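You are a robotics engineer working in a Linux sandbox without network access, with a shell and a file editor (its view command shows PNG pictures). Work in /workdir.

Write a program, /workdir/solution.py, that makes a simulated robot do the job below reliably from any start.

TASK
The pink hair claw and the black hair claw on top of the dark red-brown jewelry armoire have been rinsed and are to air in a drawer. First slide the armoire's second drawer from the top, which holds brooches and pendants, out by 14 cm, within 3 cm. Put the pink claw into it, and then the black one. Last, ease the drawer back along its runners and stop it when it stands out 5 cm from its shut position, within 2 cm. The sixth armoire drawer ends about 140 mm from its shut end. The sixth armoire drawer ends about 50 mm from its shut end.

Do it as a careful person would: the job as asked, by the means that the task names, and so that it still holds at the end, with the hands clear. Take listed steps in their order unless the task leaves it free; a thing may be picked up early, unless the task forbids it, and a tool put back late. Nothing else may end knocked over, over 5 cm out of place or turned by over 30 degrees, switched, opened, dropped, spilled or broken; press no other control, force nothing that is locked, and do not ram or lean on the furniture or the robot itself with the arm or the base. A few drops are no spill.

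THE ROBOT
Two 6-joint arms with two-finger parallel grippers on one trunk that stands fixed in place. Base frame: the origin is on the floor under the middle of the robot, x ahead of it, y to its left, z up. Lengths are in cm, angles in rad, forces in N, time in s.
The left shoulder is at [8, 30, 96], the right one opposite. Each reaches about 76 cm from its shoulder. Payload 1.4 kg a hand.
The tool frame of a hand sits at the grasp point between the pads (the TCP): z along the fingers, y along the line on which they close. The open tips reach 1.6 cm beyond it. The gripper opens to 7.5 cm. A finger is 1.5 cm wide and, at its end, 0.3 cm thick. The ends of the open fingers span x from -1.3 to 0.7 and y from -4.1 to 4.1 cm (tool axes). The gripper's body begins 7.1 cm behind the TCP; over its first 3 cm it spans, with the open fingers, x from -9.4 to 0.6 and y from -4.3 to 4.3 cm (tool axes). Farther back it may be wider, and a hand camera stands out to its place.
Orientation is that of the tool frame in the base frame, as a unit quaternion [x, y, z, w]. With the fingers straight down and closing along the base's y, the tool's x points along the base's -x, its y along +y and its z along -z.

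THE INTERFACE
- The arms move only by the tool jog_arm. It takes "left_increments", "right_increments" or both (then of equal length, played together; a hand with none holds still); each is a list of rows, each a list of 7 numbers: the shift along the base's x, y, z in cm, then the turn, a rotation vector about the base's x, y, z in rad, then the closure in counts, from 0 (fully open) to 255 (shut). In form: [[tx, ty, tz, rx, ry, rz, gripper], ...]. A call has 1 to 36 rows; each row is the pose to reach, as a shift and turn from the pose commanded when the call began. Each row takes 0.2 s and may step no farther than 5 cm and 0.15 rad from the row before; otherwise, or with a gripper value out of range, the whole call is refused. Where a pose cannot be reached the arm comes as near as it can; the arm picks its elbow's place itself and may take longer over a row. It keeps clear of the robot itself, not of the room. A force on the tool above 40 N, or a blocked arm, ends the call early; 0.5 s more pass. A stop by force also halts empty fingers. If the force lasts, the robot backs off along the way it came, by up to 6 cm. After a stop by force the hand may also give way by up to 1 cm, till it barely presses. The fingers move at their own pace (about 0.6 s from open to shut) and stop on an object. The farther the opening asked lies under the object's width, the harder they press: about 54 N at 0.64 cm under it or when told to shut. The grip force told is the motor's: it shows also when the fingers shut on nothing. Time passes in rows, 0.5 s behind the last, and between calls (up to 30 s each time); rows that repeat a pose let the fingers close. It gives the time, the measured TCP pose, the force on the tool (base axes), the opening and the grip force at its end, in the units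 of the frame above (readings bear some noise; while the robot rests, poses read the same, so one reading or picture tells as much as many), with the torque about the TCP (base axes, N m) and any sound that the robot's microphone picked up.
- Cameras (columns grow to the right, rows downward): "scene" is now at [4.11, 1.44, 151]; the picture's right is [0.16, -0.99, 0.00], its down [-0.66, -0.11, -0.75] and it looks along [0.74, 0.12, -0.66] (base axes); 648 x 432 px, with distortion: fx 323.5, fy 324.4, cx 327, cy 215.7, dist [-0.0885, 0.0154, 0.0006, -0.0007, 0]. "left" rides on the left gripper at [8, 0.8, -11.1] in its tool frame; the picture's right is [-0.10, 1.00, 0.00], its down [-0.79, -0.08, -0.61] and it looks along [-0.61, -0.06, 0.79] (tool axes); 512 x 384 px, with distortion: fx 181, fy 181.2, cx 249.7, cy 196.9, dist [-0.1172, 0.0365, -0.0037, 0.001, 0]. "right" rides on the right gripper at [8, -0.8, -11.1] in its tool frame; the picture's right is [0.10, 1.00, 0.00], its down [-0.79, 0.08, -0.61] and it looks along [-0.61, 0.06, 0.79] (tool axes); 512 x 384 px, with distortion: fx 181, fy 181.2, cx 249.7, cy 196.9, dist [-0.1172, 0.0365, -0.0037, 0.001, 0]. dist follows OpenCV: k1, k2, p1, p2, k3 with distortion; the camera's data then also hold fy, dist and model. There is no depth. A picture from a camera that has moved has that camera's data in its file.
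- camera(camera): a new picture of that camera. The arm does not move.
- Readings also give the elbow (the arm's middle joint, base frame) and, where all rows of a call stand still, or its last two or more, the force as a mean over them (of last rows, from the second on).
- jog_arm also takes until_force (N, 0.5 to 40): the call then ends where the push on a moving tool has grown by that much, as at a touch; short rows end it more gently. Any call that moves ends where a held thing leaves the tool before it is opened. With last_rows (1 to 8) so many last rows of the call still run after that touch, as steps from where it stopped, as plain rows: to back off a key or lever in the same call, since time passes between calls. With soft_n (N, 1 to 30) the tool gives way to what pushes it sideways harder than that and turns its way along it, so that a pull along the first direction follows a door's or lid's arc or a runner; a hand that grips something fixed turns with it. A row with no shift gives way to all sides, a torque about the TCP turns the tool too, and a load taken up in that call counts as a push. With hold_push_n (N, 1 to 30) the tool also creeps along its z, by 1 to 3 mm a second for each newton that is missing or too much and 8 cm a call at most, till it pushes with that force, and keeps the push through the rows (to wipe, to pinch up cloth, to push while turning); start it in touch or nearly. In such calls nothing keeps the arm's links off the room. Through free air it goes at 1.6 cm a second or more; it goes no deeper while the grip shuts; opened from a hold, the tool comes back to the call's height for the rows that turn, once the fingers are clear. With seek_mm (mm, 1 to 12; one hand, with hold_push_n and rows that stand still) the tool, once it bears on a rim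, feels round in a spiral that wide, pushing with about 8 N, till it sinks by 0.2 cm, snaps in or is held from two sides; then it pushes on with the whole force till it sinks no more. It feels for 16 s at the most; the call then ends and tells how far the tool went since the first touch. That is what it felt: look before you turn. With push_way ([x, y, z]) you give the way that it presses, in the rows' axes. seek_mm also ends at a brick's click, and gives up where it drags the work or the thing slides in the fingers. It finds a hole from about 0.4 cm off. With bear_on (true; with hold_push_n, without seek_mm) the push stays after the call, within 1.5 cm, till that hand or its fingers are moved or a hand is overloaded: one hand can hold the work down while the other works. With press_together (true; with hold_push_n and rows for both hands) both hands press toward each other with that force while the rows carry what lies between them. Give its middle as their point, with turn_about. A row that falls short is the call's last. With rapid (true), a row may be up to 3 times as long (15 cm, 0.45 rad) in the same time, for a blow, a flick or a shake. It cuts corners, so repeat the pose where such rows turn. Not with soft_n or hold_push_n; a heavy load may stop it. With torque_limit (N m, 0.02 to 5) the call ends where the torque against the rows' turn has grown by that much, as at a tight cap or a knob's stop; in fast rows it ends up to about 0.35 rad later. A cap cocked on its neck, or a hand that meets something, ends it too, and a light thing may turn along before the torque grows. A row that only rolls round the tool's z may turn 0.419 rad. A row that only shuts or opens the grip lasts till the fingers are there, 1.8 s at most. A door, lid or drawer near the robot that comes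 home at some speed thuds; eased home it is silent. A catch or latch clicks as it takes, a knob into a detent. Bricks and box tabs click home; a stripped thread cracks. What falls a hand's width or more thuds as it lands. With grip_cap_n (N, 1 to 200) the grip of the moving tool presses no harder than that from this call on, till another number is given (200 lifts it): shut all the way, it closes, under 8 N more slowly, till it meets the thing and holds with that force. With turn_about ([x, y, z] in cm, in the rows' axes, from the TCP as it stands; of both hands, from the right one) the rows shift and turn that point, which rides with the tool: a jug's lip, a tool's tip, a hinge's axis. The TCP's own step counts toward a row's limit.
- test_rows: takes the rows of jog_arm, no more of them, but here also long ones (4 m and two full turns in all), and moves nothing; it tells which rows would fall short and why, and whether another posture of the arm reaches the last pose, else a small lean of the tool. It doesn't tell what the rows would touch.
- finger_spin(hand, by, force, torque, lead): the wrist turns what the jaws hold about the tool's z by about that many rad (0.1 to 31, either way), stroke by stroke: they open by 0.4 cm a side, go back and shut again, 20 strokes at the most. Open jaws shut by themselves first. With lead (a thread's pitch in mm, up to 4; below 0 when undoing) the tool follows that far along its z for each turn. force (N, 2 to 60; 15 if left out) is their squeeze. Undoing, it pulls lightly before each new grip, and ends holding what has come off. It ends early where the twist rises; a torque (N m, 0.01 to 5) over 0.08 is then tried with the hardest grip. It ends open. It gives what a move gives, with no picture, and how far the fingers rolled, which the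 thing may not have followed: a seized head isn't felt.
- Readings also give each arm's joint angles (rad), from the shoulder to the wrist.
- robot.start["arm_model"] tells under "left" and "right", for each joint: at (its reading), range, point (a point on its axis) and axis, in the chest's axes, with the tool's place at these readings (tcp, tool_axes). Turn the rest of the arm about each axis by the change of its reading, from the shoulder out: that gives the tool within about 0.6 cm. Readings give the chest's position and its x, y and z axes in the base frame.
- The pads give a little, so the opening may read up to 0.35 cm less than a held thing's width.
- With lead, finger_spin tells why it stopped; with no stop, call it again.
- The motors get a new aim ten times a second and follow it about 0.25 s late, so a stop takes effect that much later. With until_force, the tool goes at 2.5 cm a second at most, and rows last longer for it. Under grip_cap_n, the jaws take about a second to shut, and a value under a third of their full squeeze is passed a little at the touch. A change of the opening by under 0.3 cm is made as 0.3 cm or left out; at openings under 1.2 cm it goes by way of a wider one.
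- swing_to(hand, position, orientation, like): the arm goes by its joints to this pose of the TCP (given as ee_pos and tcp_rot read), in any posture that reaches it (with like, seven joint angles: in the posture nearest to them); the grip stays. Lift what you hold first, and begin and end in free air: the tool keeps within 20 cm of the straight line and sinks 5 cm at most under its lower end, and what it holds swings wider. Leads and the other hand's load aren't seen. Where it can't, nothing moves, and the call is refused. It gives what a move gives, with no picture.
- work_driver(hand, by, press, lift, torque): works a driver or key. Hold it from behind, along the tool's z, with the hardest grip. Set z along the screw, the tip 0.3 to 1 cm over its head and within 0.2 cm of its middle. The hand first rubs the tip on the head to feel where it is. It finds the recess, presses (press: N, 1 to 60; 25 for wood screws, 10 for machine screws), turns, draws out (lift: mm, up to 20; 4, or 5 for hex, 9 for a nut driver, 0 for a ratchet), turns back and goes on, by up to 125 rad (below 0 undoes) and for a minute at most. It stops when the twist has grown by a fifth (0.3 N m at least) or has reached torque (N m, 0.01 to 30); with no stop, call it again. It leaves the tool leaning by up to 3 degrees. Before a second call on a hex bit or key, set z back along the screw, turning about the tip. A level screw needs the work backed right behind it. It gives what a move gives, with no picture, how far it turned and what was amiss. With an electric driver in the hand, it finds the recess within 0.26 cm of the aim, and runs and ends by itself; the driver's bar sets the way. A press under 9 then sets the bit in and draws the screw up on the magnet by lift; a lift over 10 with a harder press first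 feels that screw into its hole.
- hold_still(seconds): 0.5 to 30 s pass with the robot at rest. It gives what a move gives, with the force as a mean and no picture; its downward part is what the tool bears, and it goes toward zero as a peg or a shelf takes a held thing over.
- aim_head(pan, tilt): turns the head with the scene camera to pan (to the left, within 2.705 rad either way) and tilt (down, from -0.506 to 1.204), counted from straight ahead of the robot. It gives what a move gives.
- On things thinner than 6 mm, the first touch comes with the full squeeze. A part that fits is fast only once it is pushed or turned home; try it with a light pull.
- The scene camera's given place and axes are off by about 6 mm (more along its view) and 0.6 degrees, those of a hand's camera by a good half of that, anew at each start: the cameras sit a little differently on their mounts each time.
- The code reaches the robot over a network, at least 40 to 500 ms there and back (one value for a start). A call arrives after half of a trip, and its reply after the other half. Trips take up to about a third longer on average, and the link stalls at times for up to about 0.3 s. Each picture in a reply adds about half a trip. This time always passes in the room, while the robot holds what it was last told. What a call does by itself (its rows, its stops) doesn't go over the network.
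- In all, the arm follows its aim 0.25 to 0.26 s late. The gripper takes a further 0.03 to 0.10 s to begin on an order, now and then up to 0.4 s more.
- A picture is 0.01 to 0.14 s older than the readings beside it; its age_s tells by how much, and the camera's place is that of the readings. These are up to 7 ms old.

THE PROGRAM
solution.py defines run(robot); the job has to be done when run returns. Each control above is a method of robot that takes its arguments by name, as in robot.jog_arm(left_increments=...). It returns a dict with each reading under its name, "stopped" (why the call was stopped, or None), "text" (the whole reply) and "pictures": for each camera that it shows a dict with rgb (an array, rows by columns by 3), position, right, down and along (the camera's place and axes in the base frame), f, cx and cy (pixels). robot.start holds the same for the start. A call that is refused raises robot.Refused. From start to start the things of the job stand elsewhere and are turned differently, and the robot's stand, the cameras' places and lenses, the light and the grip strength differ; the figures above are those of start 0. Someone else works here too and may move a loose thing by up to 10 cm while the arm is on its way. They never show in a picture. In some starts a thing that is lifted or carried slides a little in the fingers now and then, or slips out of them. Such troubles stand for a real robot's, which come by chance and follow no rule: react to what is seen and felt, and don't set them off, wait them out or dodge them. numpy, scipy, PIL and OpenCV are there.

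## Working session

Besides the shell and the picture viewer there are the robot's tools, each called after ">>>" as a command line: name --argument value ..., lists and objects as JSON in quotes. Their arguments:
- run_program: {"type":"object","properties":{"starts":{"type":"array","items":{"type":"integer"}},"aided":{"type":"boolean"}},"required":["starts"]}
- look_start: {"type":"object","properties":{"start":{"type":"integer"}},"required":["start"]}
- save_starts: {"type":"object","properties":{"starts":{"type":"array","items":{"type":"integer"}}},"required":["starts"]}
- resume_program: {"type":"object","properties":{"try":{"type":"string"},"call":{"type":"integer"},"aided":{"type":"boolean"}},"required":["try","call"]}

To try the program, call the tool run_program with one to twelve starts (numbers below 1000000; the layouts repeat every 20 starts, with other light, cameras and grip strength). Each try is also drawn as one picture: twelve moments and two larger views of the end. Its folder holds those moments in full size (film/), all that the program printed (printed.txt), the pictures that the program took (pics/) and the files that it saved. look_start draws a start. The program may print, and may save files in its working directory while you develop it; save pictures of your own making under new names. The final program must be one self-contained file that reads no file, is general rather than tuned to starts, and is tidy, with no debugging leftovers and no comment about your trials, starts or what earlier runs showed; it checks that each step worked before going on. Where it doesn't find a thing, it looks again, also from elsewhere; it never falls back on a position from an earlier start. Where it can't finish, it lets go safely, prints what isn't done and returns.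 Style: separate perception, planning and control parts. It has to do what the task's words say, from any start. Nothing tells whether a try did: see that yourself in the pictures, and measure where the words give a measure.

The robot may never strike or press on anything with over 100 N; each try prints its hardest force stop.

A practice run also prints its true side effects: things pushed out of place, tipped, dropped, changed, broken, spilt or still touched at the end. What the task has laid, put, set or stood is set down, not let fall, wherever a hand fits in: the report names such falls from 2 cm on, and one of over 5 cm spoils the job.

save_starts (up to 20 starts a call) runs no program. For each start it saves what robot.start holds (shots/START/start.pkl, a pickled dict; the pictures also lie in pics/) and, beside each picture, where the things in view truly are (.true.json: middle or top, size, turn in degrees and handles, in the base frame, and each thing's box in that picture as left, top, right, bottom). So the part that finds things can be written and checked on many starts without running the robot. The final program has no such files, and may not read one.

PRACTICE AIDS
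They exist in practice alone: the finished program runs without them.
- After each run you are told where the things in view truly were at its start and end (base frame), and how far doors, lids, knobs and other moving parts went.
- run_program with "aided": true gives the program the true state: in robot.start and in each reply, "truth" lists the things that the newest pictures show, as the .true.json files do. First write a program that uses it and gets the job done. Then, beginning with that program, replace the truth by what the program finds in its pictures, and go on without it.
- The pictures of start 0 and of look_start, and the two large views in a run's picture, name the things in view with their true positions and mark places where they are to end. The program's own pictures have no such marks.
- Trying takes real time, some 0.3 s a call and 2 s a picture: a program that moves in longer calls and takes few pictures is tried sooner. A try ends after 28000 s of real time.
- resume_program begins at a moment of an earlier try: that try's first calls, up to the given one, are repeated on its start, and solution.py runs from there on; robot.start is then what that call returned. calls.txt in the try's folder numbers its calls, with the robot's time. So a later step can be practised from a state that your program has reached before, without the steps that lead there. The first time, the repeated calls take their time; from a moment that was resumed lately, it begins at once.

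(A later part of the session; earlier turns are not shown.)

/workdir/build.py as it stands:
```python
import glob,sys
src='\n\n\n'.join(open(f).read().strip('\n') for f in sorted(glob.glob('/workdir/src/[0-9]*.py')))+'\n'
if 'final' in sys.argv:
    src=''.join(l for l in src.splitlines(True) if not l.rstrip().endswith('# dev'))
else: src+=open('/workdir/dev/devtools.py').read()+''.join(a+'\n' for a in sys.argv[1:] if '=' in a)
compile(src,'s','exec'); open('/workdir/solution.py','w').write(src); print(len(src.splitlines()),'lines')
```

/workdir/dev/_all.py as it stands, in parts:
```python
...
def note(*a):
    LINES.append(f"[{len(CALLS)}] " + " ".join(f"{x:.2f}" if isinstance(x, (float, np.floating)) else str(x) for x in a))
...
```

View /workdir/view/ends.png

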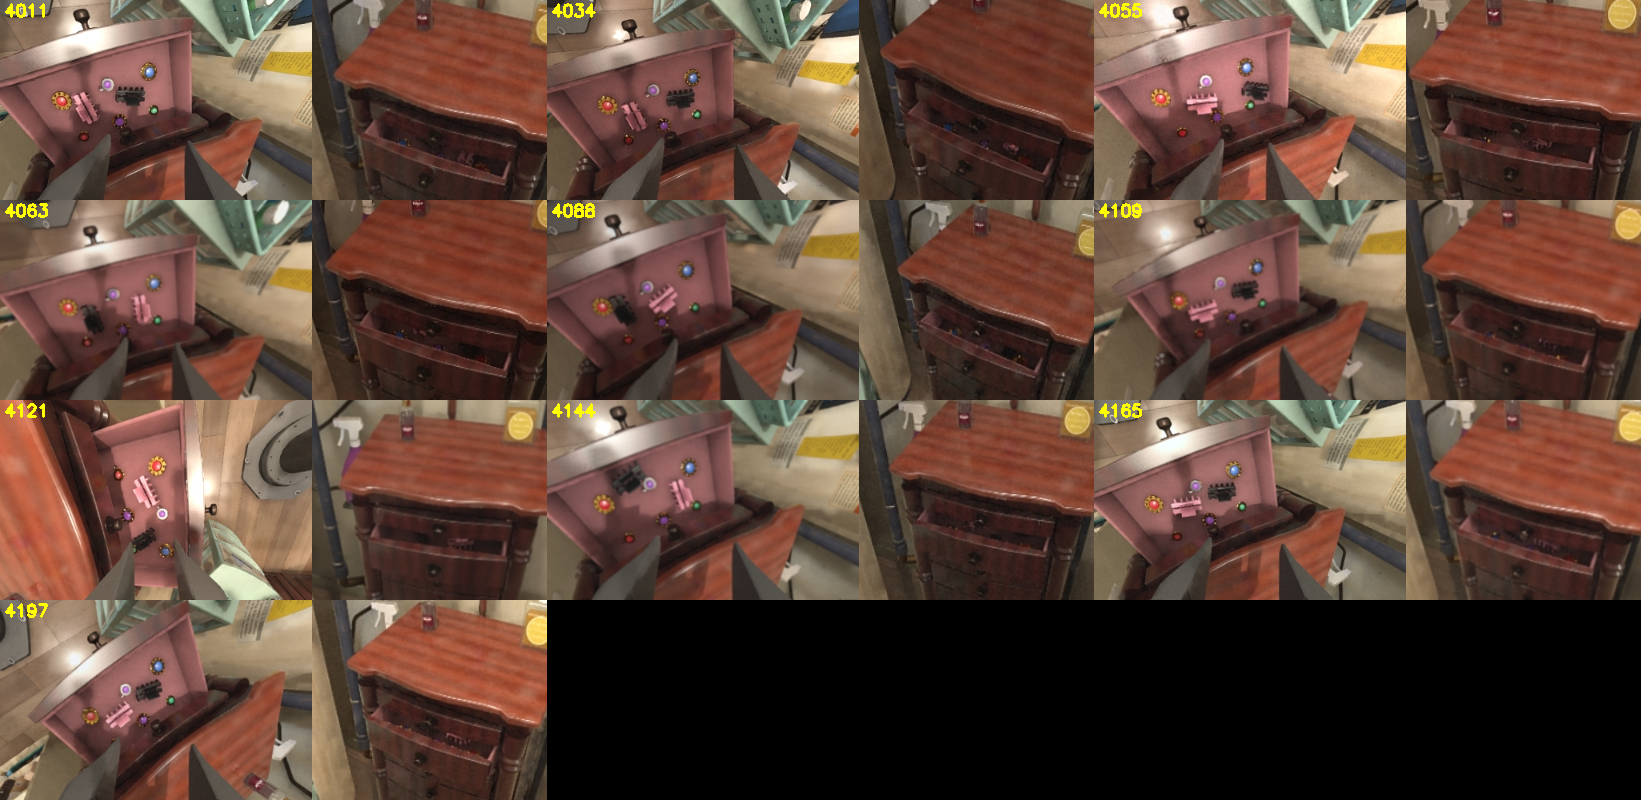

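View /workdir/view/tmp.png

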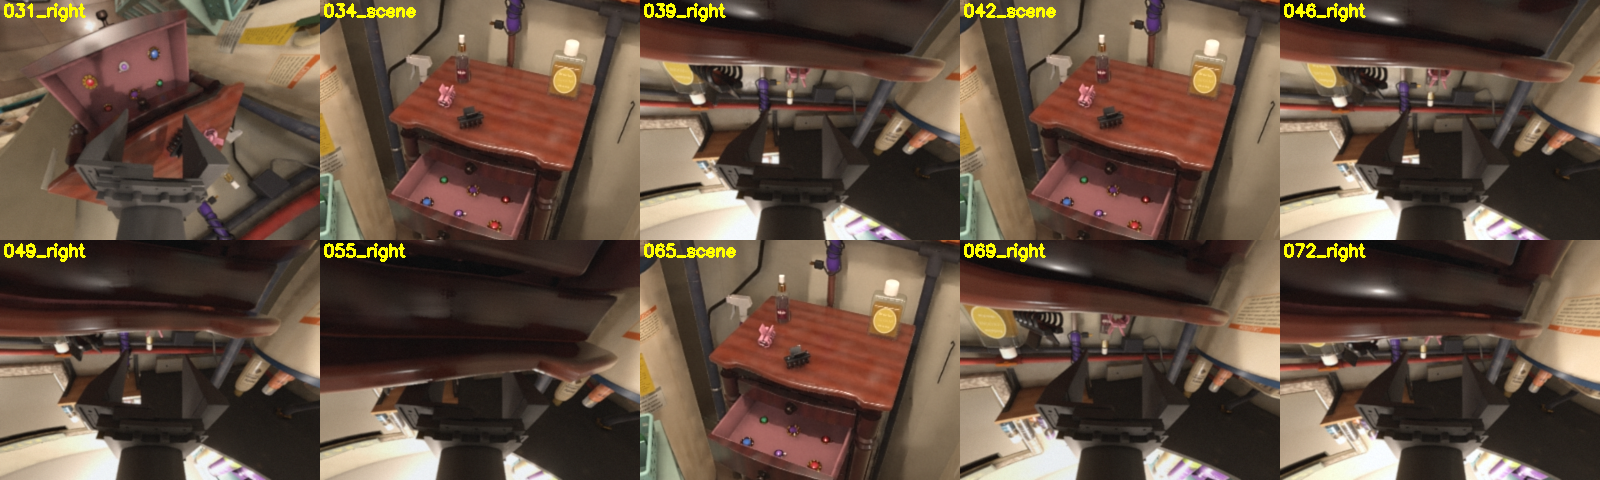

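```bash
cd /workdir && cp solution.py view/solution_v5.py && rm -rf src_v5 && cp -r src src_v5 && python3 build.py && cat dev/n.sh && cat dev/devtools.py | head -90
```

```text
1841 lines
#!/bin/bash
# compact notes: n.sh RUNDIR [from-call] [to-call] [j]
awk -v a=${2:-0} -v b=${3:-9999} -v j=${4:-0} '{n=substr($1,2)+0; if(n>=a&&n<=b&&(j||$2!="jog"||/stopped|heard|reach/)&&!($2=="route"&&$5>1.5)) print}' /workdir/runs/$1/notes.txt | sed -e 's/ dq .*//' -e 's/array(//g' -e 's/  */ /g' -e 's/tcp moved/d/' | cut -c1-200


import pickle, time, traceback
np.set_printoptions(suppress=True, linewidth=220, precision=2, legacy='1.25')
KEPT = []; CALLS = []; LINES = []
def note(*a):
    LINES.append(f"[{len(CALLS)}] " + " ".join(f"{x:.2f}" if isinstance(x, (float, np.floating)) else str(x) for x in a))
def keep(kind, view, fit, **more):
    pose = fit.pose if fit else view.pose
    if 'claw' in more: more['claw'] = vars(more['claw'])
    KEPT.append(dict(kind=kind, call=len(CALLS) - 1, pose=(pose.R, pose.p), hidden=np.packbits(view.hidden), fit=fit and dict(opening=fit.opening, cover=fit.cover, support=fit.support, count=fit.count), **more))
def describe(s):
    z = s.pose.R[:, 2]
    return f"{s.arm.side[0]} c{s.cost:.1f} r{s.room:.1f} s{s.slack:.2f} p{np.degrees(np.arccos(-z[2])):.0f} az{np.degrees(np.arctan2(z[1], z[0])):.0f} y{np.degrees(np.arcsin(s.pose.R[2, 1])):.0f} at{s.pose.p.round(1)}"
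def trace(hand, rows, options):
    r = hand.readings; s = hand.side
    odd = [l[:200] for l in r['text'].split('\n') if any(k in l.lower() for k in ('sound', 'reach', 'short', 'heard')) ]
    note("  jog", s[0], len(rows), np.array(rows[-1][:3]), "->", hand.pose.p, "F", np.array(r[s + '_force']).round(0), "gap", hand.gap, r[s + '_finger_force'], r['stopped'] or '', *odd)
class Recorder:
    def __init__(self, robot):
        self.robot = robot; self.start = robot.start; self.Refused = robot.Refused; self.t0 = time.time()
    def __getattr__(self, name):
        def call(**kw):
            r = getattr(self.robot, name)(**kw); CALLS.append((name, kw, r)); return r
        return call
    def save(self):
        pickle.dump(dict(start=self.start, calls=CALLS, kept=KEPT), open('log.pkl', 'wb'))
        open('notes.txt', 'w').write("\n".join(LINES) + "\n")
        print('calls', len(CALLS), 'wall', round(time.time() - self.t0))

DROPS = []
def inject(hand):
    if DROPS and DROPS.pop(0):
        hand.go_by(np.array([0.0, 0, -1.0]), 1.5); hand.open_to(7.5); hand.shut(20); note("INJECTED DROP")

RESUME = None
_run = run
def run(robot):
    if not RESUME: return _run(robot)
    import base64, zlib
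    first = pickle.loads(zlib.decompress(base64.b64decode(RESUME['start'])))
    robot = Recorder(robot); now = robot.start; robot.start = first
    job = Job(robot)
    try:
        job.locator.discover(job.scene_view(first['pictures']['scene'])); job.world.robot_base = job.locator.base()
        r = robot.hold_still(seconds=0.5)
        for h in job.hands.values(): h.readings = r
        job.world.opening = RESUME['opening']; job.stowed = RESUME.get('stowed', [])
        for s, g in RESUME.get('gaps', {}).items(): job.hands[s].open_to(g)
        for name, step in job.steps()[RESUME['step']:]: step()
    finally:
        robot.save()
```

>>> run_program --starts '[4109,3189]' --aided true

```text
start 4109: the program ran to its end; ended at 350 s after 116 calls; force stops 0; side effects: none; picture: runs/033_start4109/film.png
truly, at the start (base frame, cm): sixth armoire drawer middle [67.2, -26.8, 86.4], slid to 0.0 (shut 0.0, open 20.0); hair claw middle [75.0, -17.2, 105.2], turned -31.0 degrees; hair claw middle [64.4, -20.8, 105.2], turned -84.0 degrees; scrunchie middle [52.4, 34.6, 73.6]; round hairbrush middle [65.7, 30.7, 79.2], turned -135.0 degrees; witch hazel bottle cap middle [65.6, 37.3, 82.2], turned -105.0 degrees; face wash tube middle [65.4, 23.3, 81.7], turned -105.0 degrees; witch hazel bottle middle [65.6, 37.3, 77.5], turned -105.0 degrees; shower caddy middle [70.2, 29.0, 80.7], turned -93.0 degrees; blue lotion bottle pump middle [75.0, 29.2, 86.8], slid to -0.0 (shut 0.0, open 1.2); green bubble bath bottle flip top middle [74.6, 21.8, 83.0], turned to -0.0 degrees (shut 0.0, open 150.0); micellar water bottle cap middle [75.6, 36.2, 83.6], turned -105.0 degrees; black hair claw jaw middle [62.7, -20.9, 104.4], turned to -0.0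 degrees (shut 0.0, open 45.0); lotion bottle middle [75.0, 28.8, 78.3], turned -93.0 degrees; bubble bath bottle middle [74.6, 21.8, 77.5], turned -93.0 degrees; top armoire drawer middle [68.0, -27.5, 93.9], slid to 0.0 (shut 0.0, open 20.0)
truly, at the end (base frame, cm): sixth armoire drawer middle [63.2, -23.3, 86.4], slid to 5.28 (shut 0.0, open 20.0); hair claw middle [57.8, -25.0, 86.2], turned -26.0 degrees; hair claw middle [67.4, -20.5, 86.2], turned -145.0 degrees; scrunchie middle [26.2, -70.4, 104.1]; scrunchie middle [19.6, -79.4, 103.6]; cologne bottle cap middle [68.2, -47.3, 116.6], turned -127.0 degrees
truly, parts that move: sixth armoire drawer slides from 0 (shut) to 200 (open) mm: 0 at the start, 0 to 152.7 on the way, 52.8 at the end; blue lotion bottle pump slides from 0 (shut) to 12 (open) mm: -0 at the start, -0 to -0 on the way, -0 at the end; green bubble bath bottle flip top turns from 0 (shut) to 150 (open) degrees: -0 at the start, -0 to -0 on the way, -0 at the end; black hair claw jaw turns from 0 (shut) to 45 (open) degrees: -0 at the start, -0 to -0 on the way, -0 at the end; top armoire drawer slides from 0 (shut) to 200 (open) mm: 0 at the start, 0 to 0 on the way, 0 at the end; fifth armoire drawer slides from 0 (shut) to 200 (open) mm: 0 at the start, 0 to 0 on the way, 0 at the end; fourth armoire drawer slides from 0 (shut) to 200 (open) mm: 0 at the start, 0 to 0 on the way, 0 at the end; armoire lid turns from 0 (shut) to 88 (open) degrees: -0 at the start, -0 to -0 on the way, -0 at the end
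calls 116 wall 684

start 3189: the program ran to its end; ended at 277 s after 95 calls; force stops 0; side effects: none; picture: runs/033_start3189/film.png
truly, at the start (base frame, cm): sixth armoire drawer middle [67.2, -26.8, 86.4], slid to 0.0 (shut 0.0, open 20.0); hair claw middle [75.0, -17.2, 105.2], turned -31.0 degrees; hair claw middle [64.4, -20.8, 105.2], turned -84.0 degrees; scrunchie middle [52.4, 34.6, 73.6]; round hairbrush middle [65.7, 30.7, 79.2], turned -135.0 degrees; witch hazel bottle cap middle [65.6, 37.3, 82.2], turned -105.0 degrees; face wash tube middle [65.4, 23.3, 81.7], turned -105.0 degrees; witch hazel bottle middle [65.6, 37.3, 77.5], turned -105.0 degrees; shower caddy middle [70.2, 29.0, 80.7], turned -93.0 degrees; blue lotion bottle pump middle [75.0, 29.2, 86.8], slid to -0.0 (shut 0.0, open 1.2); green bubble bath bottle flip top middle [74.6, 21.8, 83.0], turned to -0.0 degrees (shut 0.0, open 150.0); black hair claw jaw middle [62.7, -20.9, 104.4], turned to -0.0 degrees (shut 0.0, open 45.0); lotion bottle middle [75.0, 28.8, 78.3], turned -93.0 degrees; bubble bath bottle middle [74.6, 21.8, 77.5], turned -93.0 degrees; top armoire drawer middle [68.0, -27.5, 93.9], slid to 0.0 (shut 0.0, open 20.0); micellar water bottle middle [75.6, 36.2, 78.3], turned -105.0 degrees
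truly, at the end (base frame, cm): sixth armoire drawer middle [63.1, -23.3, 86.4], slid to 5.34 (shut 0.0, open 20.0); hair claw middle [60.0, -26.5, 86.2], turned 38.0 degrees; hair claw middle [67.0, -20.2, 86.2], turned -134.0 degrees; scrunchie middle [26.2, -70.4, 104.1]; scrunchie middle [19.6, -79.4, 103.6]; cologne bottle cap middle [68.2, -47.3, 116.6], turned -127.0 degrees
truly, parts that move: sixth armoire drawer slides from 0 (shut) to 200 (open) mm: 0 at the start, 0 to 153 on the way, 53.4 at the end; blue lotion bottle pump slides from 0 (shut) to 12 (open) mm: -0 at the start, -0 to -0 on the way, -0 at the end; green bubble bath bottle flip top turns from 0 (shut) to 150 (open) degrees: -0 at the start, -0 to -0 on the way, -0 at the end; black hair claw jaw turns from 0 (shut) to 45 (open) degrees: -0 at the start, -0 to -0 on the way, -0 at the end; top armoire drawer slides from 0 (shut) to 200 (open) mm: 0 at the start, 0 to 0 on the way, 0 at the end; fifth armoire drawer slides from 0 (shut) to 200 (open) mm: 0 at the start, 0 to 0 on the way, 0 at the end; fourth armoire drawer slides from 0 (shut) to 200 (open) mm: 0 at the start, 0 to 0 on the way, 0 at the end; armoire lid turns from 0 (shut) to 88 (open) degrees: -0 at the start, -0 to -0 on the way, -0 at the end
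calls 95 wall 548
```

```bash
cd /workdir && cp view/solution_v5.py solution.py && cd dev && ./n.sh 033_start4109 25 72 1 | cut -c1-170; echo ------; ./n.sh 033_start3189 25 42 1 | cut -c1-170; grep -n "def feel_to" -A32 ../src/60_control.py
```

```text
[25] jog r 2 [0. 0. 0.] -> [ 11.07 36.79 117.29] F [1. 0. 2.] gap 7.51 0.10 
[26] jog r 20 [43.79 24.73 -7.77] -> [ -6.17 -10.26 109.86] F [-7. -4. -0.] gap 7.51 0.20 
[27] hand right 0.87 106 d [ 0.09 -0.24 -0.09 -0.28 0.08 0.21] opening 15.39
[27] refined [-0.09 0.1 0.22] 4.35 0.07 1.00
[28] jog r 20 [-43.99 -24.93 7.52] -> [ 10.54 36.98 117.28] F [1. 1. 4.] gap 7.51 0.00 
[29] scene 0.86 402 opening 15.39 0.13
[29] rests [('right', 9.2, 0.9), (' side', 7.6, 0.72), (' down', 7.0, 0.77)]
[29] rests [('right', 0.9, 0.1), (' side', 0.1, 0.01), (' down', 0.8, 0.1)]
[29] found pink [([-13.3, -11.7, 103.1]), 3.27, 'upright', 0.9, 1.0), ([-25.3, -13. , 103.1]), 3.54, 'upright', 0.1, 1.0)]
[29] rests [('right', 9.4, 0.78), (' side', 8.4, 0.75), (' down', 7.2, 0.68)]
[29] rests [('right', 1.6, 0.29), (' side', 1.7, 0.28), (' down', 1.4, 0.22)]
[29] found black [([ -6.9, -2.1, 103.1]), 2.57, 'upright', 0.78, 1.0), ([-32.9, -16.5, 103.1]), 3.54, 'upright', 0.29, 0.65)]
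[29] option 1 True 3.10 r c12.9 r0.6 s0.09 p87 az-172 y-0 at[-11.6 -11.4 104.2] r c9.4 r0.8 s0.75 p62 az-103 y-12 at[ 2.3 5.6 87.3]
[30] jog r 2 [0. 0. 0.] -> [ 10.55 36.98 117.25] F [2. 2. 3.] gap 7.51 0.10 
[31] jog r 20 [43.6 25.03 -7.56] -> [ -5.86 -10.15 109.57] F [-7. -4. -1.] gap 7.51 0.10 
[32] hand right 0.90 93 d [-0.13 -0.04 0.03 -0.08 0.13 -0.17] opening 15.39
[32] refined [-0.01 0.1 0.22] 4.54 0.10 1.00
[32] take r c12.7 r0.6 s0.09 p87 az-171 y-0 at[-11.6 -11.4 104.2]
[33] jog r 3 [ 0.27 0.27 -2.18] -> [ -6.07 -10.74 107.97] F [3. 1. 2.] gap 7.51 0.10 
[34] hand right 0.71 89 d [ 0.12 0.1 -0.07 0.04 -0.09 -0.07] opening 15.39
[34] refined [-0.04 0.21 -0.09] 1.75 -0.62 1.00
[35] jog r 9 [ 2.65 -1.75 -2.24] -> [ -6.39 -10.89 106.41] F [ 1. 0. -0.] gap 7.51 0.10 stopped in row 5 (right hand): the force on the tool changed by as much as was ask
[36] jog r 7 [ 2.15 -1.66 -0.75] -> [ -8.78 -10.92 106.72] F [-13. -6. -3.] gap 7.51 0.00 
[37] jog r 3 [ 0.26 -0.09 -0.86] -> [ -9.03 -11.06 105.77] F [-9. -4. -1.] gap 7.51 0.10 
[38] hand right 0.69 95 d [ 0.69 -0.15 -0.08 -0.28 0.05 -0.84] opening 15.39
[38] refined [-0.01 -0.02 0.02] 0.84 -0.66 1.00
[39] jog r 8 [ 2.6 -2.01 -1.46] -> [ -8.57 -11.27 105.17] F [4. 1. 1.] gap 7.51 0.00 stopped in row 3 (right hand): the force on the tool changed by as much as was asked;
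[40] jog r 8 [ 2.39 -1.9 -0.94] -> [-11.28 -11.25 106. ] F [-9. -2. -0.] gap 7.51 0.10 
[41] jog r 4 [ 0.3 -0.07 -1.45] -> [-11.54 -11.48 106. ] F [8. 4. 5.] gap 7.51 0.00 
[42] jog r 6 [-0.33 0.15 3.28] -> [-11.45 -11.42 106.09] F [ 3. 2. -0.] gap 7.51 0.10 
[43] jog r 2 [0. 0. 0.] -> [-11.46 -11.42 106.08] F [ 0. 0. -0.] gap 7.51 0.10 
[44] jog r 8 [-3.99 2.56 2.64] -> [ -7.12 -10.89 107.96] F [6. 2. 1.] gap 7.51 0.00 
[45] jog r 20 [-45.46 -24.05 9.17] -> [ 10.89 37.55 118.79] F [1. 2. 2.] gap 7.51 0.10 
[46] scene 0.85 403 opening 15.41 0.13
[46] rests [('right', 9.1, 0.89), (' side', 7.5, 0.73), (' down', 6.8, 0.76)]
[46] rests [('right', 0.9, 0.11), (' side', -0.1, -0.01), (' down', 1.0, 0.12)]
[46] found pink [([-13.3, -11.7, 103.1]), 3.26, 'upright', 0.89, 1.0), ([-25.4, -13.1, 103.1]), 3.53, 'upright', 0.11, 1.0)]
[46] rests [('right', 9.5, 0.78), (' side', 8.0, 0.72), (' down', 7.3, 0.66)]
[46] rests [('right', 1.5, 0.27), (' side', 1.6, 0.26), (' down', 1.4, 0.21)]
[46] found black [([ -7.8, -1.6, 103.1]), 2.59, 'upright', 0.78, 1.0), ([-32.8, -16.6, 103.1]), 3.54, 'upright', 0.27, 0.65)]
[46] option 1 True 3.10 r c13.2 r0.6 s0.07 p82 az-167 y1 at[-11.7 -11.3 104.4] r c9.1 r1.0 s0.77 p50 az-175 y4 at[ 2.9 5.4 87.8]
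[47] jog r 2 [0. 0. 0.] -> [ 10.89 37.56 118.75] F [2. 2. 2.] gap 7.51 0.10 
[48] jog r 20 [44.04 24.12 -9.4 ] -> [ -5.71 -9.39 109.19] F [-6. -4. -0.] gap 7.51 0.00 
[49] hand right 0.77 173 d [-0.34 0.29 -0.36 -1.15 -1.84 -0.15] opening 15.41
[49] refined [-0.34 0.05 -0.31] 9.01 0.18 1.00
[49] take r c13.0 r0.6 s0.08 p82 az-166 y0 at[-11.8 -11.1 104.3]
[49] route right room 1.11 [1.85 1.11]
[50] jog r 3 [ 0.18 0.53 -2.22] -> [ -6.05 -9.96 107.18] F [4. 1. 3.] gap 7.51 0.00 
[51] hand right 0.64 104 d [ 0.12 0.38 0.27 -0.23 0.01 -0.72] opening 15.41
[51] refined [-0.18 0.4 -0.01] -1.50 -0.51 1.00
[52] jog r 9 [ 2.98 -1.45 -2.11] -> [ -6.2 -9.75 106.34] F [4. 2. 0.] gap 7.51 0.10 stopped in row 4 (right hand): the force on the tool changed by as much as was asked; 
[53] jog r 8 [ 2.65 -1.41 -0.98] -> [ -8.85 -10.16 106.34] F [-8. -4. -2.] gap 7.51 0.10 
[54] jog r 3 [ 0.32 0.05 -0.8 ] -> [ -9.06 -10.43 105.65] F [-3. -1. 2.] gap 7.51 0.10 
[55] hand right 0.72 95 d [ 0.58 -0.42 -0.27 0.19 -0.26 1.05] opening 15.41
[55] refined [-0.1 -0. -0.15] -0.75 -0.66 1.00
[56] jog r 8 [ 2.6 -2.02 -1.07] -> [ -8.82 -11.01 105.14] F [7. 2. 2.] gap 7.51 0.10 stopped in row 3 (right hand): the force on the tool changed by as much as was asked;
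[57] jog r 8 [ 2.25 -1.91 -0.82] -> [-11.41 -10.93 105. ] F [-14. -5. -3.] gap 7.51 0.10 
[58] jog r 3 [ 0.32 -0.07 -0.54] -> [-11.65 -10.98 104.91] F [-8. -2. 0.] gap 7.51 0.00 
[59] jog r 3 [ 0.15 0.03 -0.47] -> [-11.78 -11.13 104.87] F [-9. -3. -1.] gap 7.51 0.00 
[60] jog r 3 [-0. 0.01 -0.44] -> [-11.85 -11.25 104.96] F [3. 1. 3.] gap 7.51 0.10 
[61] hand right 0.89 44 d [-0.29 0.26 -0.18 0.3 0.14 -0.97] opening 15.41
[62] jog r 6 [0. 0. 0.] -> [-12.31 -10.97 103.62] F [-11. -4. 1.] gap 3.18 15.70 
[62] put r c12.2 r1.0 s0.89 p46 az-168 y11 at[ 3.2 5. 87.3]
[63] jog r 6 [-0.05 -0.02 2.98] -> [-12.16 -10.89 105.83] F [-13. -4. -3.] gap 3.18 16.10 
[63] route right room 0.06 [0.06 3.41]
[64] jog r 29 [-27.24 1.44 -9.84] -> [ 9.07 6.7 95.85] F [4. 4. 1.] gap 3.18 16.20 
[65] hand right 0.77 477 d [ 0.12 -1.12 0.59 0.17 1.09 2.33] opening 15.27
[66] jog r 12 [ 2.02 -2.27 -4.57] -> [ 6.2 5.89 92.48] F [-5. -4. -0.] gap 3.18 15.60 
[67] jog r 3 [ 0.01 0.01 -0.55] -> [ 6.19 6. 91.82] F [ 2. 0. -0.] gap 3.18 15.90 
[68] hand right 0.65 408 d [-0.32 0.05 0.02 0. -0. -0.14] opening 15.09
[69] jog r 11 [ 2.7 -0.98 -4.45] -> [ 3.32 4.7 87.63] F [-5. -3. 2.] gap 3.18 15.80 
[70] jog r 3 [-0.08 -0.21 -0.27] -> [ 3.16 4.77 87.59] F [-2. 0. 2.] gap 3.18 15.70 
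[71] jog r 3 [-0.15 -0.08 -0.24] -> [ 3.08 4.78 87.58] F [-3. 0. 2.] gap 3.18 16.00 
[72] jog r 3 [-0.19 -0.03 -0.23] -> [ 3.06 4.76 87.57] F [-5. -1. 3.] gap 3.18 15.60 
------
[25] jog r 2 [0. 0. 0.] -> [ 11.37 37.25 117.41] F [-1. -1. 0.] gap 7.50 0.10 
[26] jog r 20 [44.28 24.78 -7.97] -> [ -6.28 -10.15 109.6 ] F [-7. -5. -1.] gap 7.50 0.00 
[27] hand right 0.88 102 d [-0.05 -0.4 -0.18 -0.01 0.21 0.04] opening 15.38
[27] refined [-0.17 0.31 0.26] 0.98 0.02 1.00
[28] jog r 20 [-44.25 -24.9 7.93] -> [ 10.66 37.06 117.88] F [2. 2. 4.] gap 7.50 0.00 
[29] scene 0.90 454 opening 15.37 0.11
[29] rests [('right', 9.0, 0.9), (' side', 6.8, 0.67), (' down', 6.8, 0.75)]
[29] rests [('right', 0.5, 0.06), (' side', -0.4, -0.04), (' down', 0.3, 0.04)]
[29] found pink [([-13.5, -11.7, 103.1]), 3.3, 'upright', 0.9, 1.0), ([-25.6, -13.1, 103.1]), 0.39, 'upright', 0.06, 1.0)]
[29] rests [('right', 10.1, 0.83), (' side', 9.0, 0.8), (' down', 7.6, 0.73)]
[29] rests [('right', 1.3, 0.25), (' side', 1.5, 0.25), (' down', 1.3, 0.22)]
[29] found black [([ -7. , -2.3, 103.1]), 2.53, 'upright', 0.83, 1.0), ([-32.8, -16.4, 103.1]), 3.54, 'upright', 0.25, 0.66)]
[29] option 1 True 3.10 r c15.7 r0.5 s0.07 p89 az-172 y0 at[-11.8 -11.5 104.2] r c10.3 r0.9 s0.79 p58 az-104 y-12 at[ 2.3 5.9 87.6]
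[30] jog r 2 [0. 0. 0.] -> [ 10.66 37.07 117.86] F [1. 1. 1.] gap 7.50 0.00 
[31] jog r 20 [43.84 25.12 -8.19] -> [ -5.9 -10.53 109.04] F [-12. -7. -3.] gap 7.50 0.10 
[32] hand right 0.97 77 d [ 0.4 -0.15 -0.08 0.27 -0.01 0.63] opening 15.37
[32] refined [-0.08 0.05 0.23] 2.09 -0.09 1.00
[32] take r c16.0 r0.5 s0.07 p89 az-172 y0 at[-11.8 -11.5 104.2]
[33] jog r 3 [ 0.39 -0.29 -1.95] -> [ -5.96 -10.73 107.76] F [-5. -2. 2.] gap 7.50 0.10 
[34] hand right 0.84 81 d [-0.04 -0.04 0.04 -0.09 0.03 -0.23] opening 15.37
[34] refined [-0.16 0.19 -0.31] -0.44 -0.61 1.00
[35] jog r 9 [ 2.66 -1.76 -2.33] -> [ -6.99 -11.1 105.81] F [ 4. 3. -1.] gap 7.50 0.10 stopped in row 5 (right hand): the force on the tool changed by as much as was aske
[36] jog r 6 [ 1.69 -1.37 -0.35] -> [ -8.75 -11.03 106.18] F [-5. -2. 0.] gap 7.50 0.00 
[37] jog r 3 [ 0.32 -0.15 -0.59] -> [ -9.07 -11.08 106.11] F [-14. -7. -1.] gap 7.50 0.10 
[38] jog r 3 [ 0.1 -0.01 -0.54] -> [ -9.16 -11.13 106.04] F [-6. -2. -0.] gap 7.50 0.10 
[39] jog r 3 [ 0.02 -0. -0.48] -> [ -9.28 -11.19 104.85] F [-6. -2. -1.] gap 7.50 0.30 
[40] hand right 0.87 92 d [ 0.37 0.04 -0.09 -0.03 -0.21 -0.33] opening 15.37
[40] refined [-0.01 -0. 0.02] -0.17 -0.67 1.00
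[41] jog r 7 [ 2.42 -1.61 -0.56] -> [-11.75 -11.59 104.1 ] F [4. 1. 1.] gap 7.50 0.10 stopped in row 7 (right hand): the force on the tool changed by as much as was asked
[42] hand right 0.50 70 d [ 0.75 -0.41 0.09 0.22 -0. 0.7 ] opening 15.37
89:    def feel_to(self, goal):
90-        """Go straight to a goal and settle there, but stop at a touch.
91-        The joints' friction can read like a touch, so a stop far from the goal is tried more firmly."""
92-        for force in (14, 28):
93-            if self.go_straight(goal, 0.6, until_force=force):
94-                self.settle(goal)
95-                return
96-            if self.miss(goal) < 1.0 or (self.closure == 255 and not self.holds):
97-                return
98-
99-    def open_to(self, gap):
100-        self.closure = round(255 * (1 - gap / FULL_GAP))
101-        self._jog(np.zeros((2, 6)))
102-
103-    def shut(self, force):
104-        self.closure = 255
105-        self._jog(np.zeros((6, 6)), grip_cap_n=force)
```

```bash
cd /workdir && python3 build.py final && cmp solution.py view/solution_v5.py && echo "final build in place" && grep -c "# dev\|note(\|truth" solution.py
```

```text
1762 lines
final build in place
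0
```

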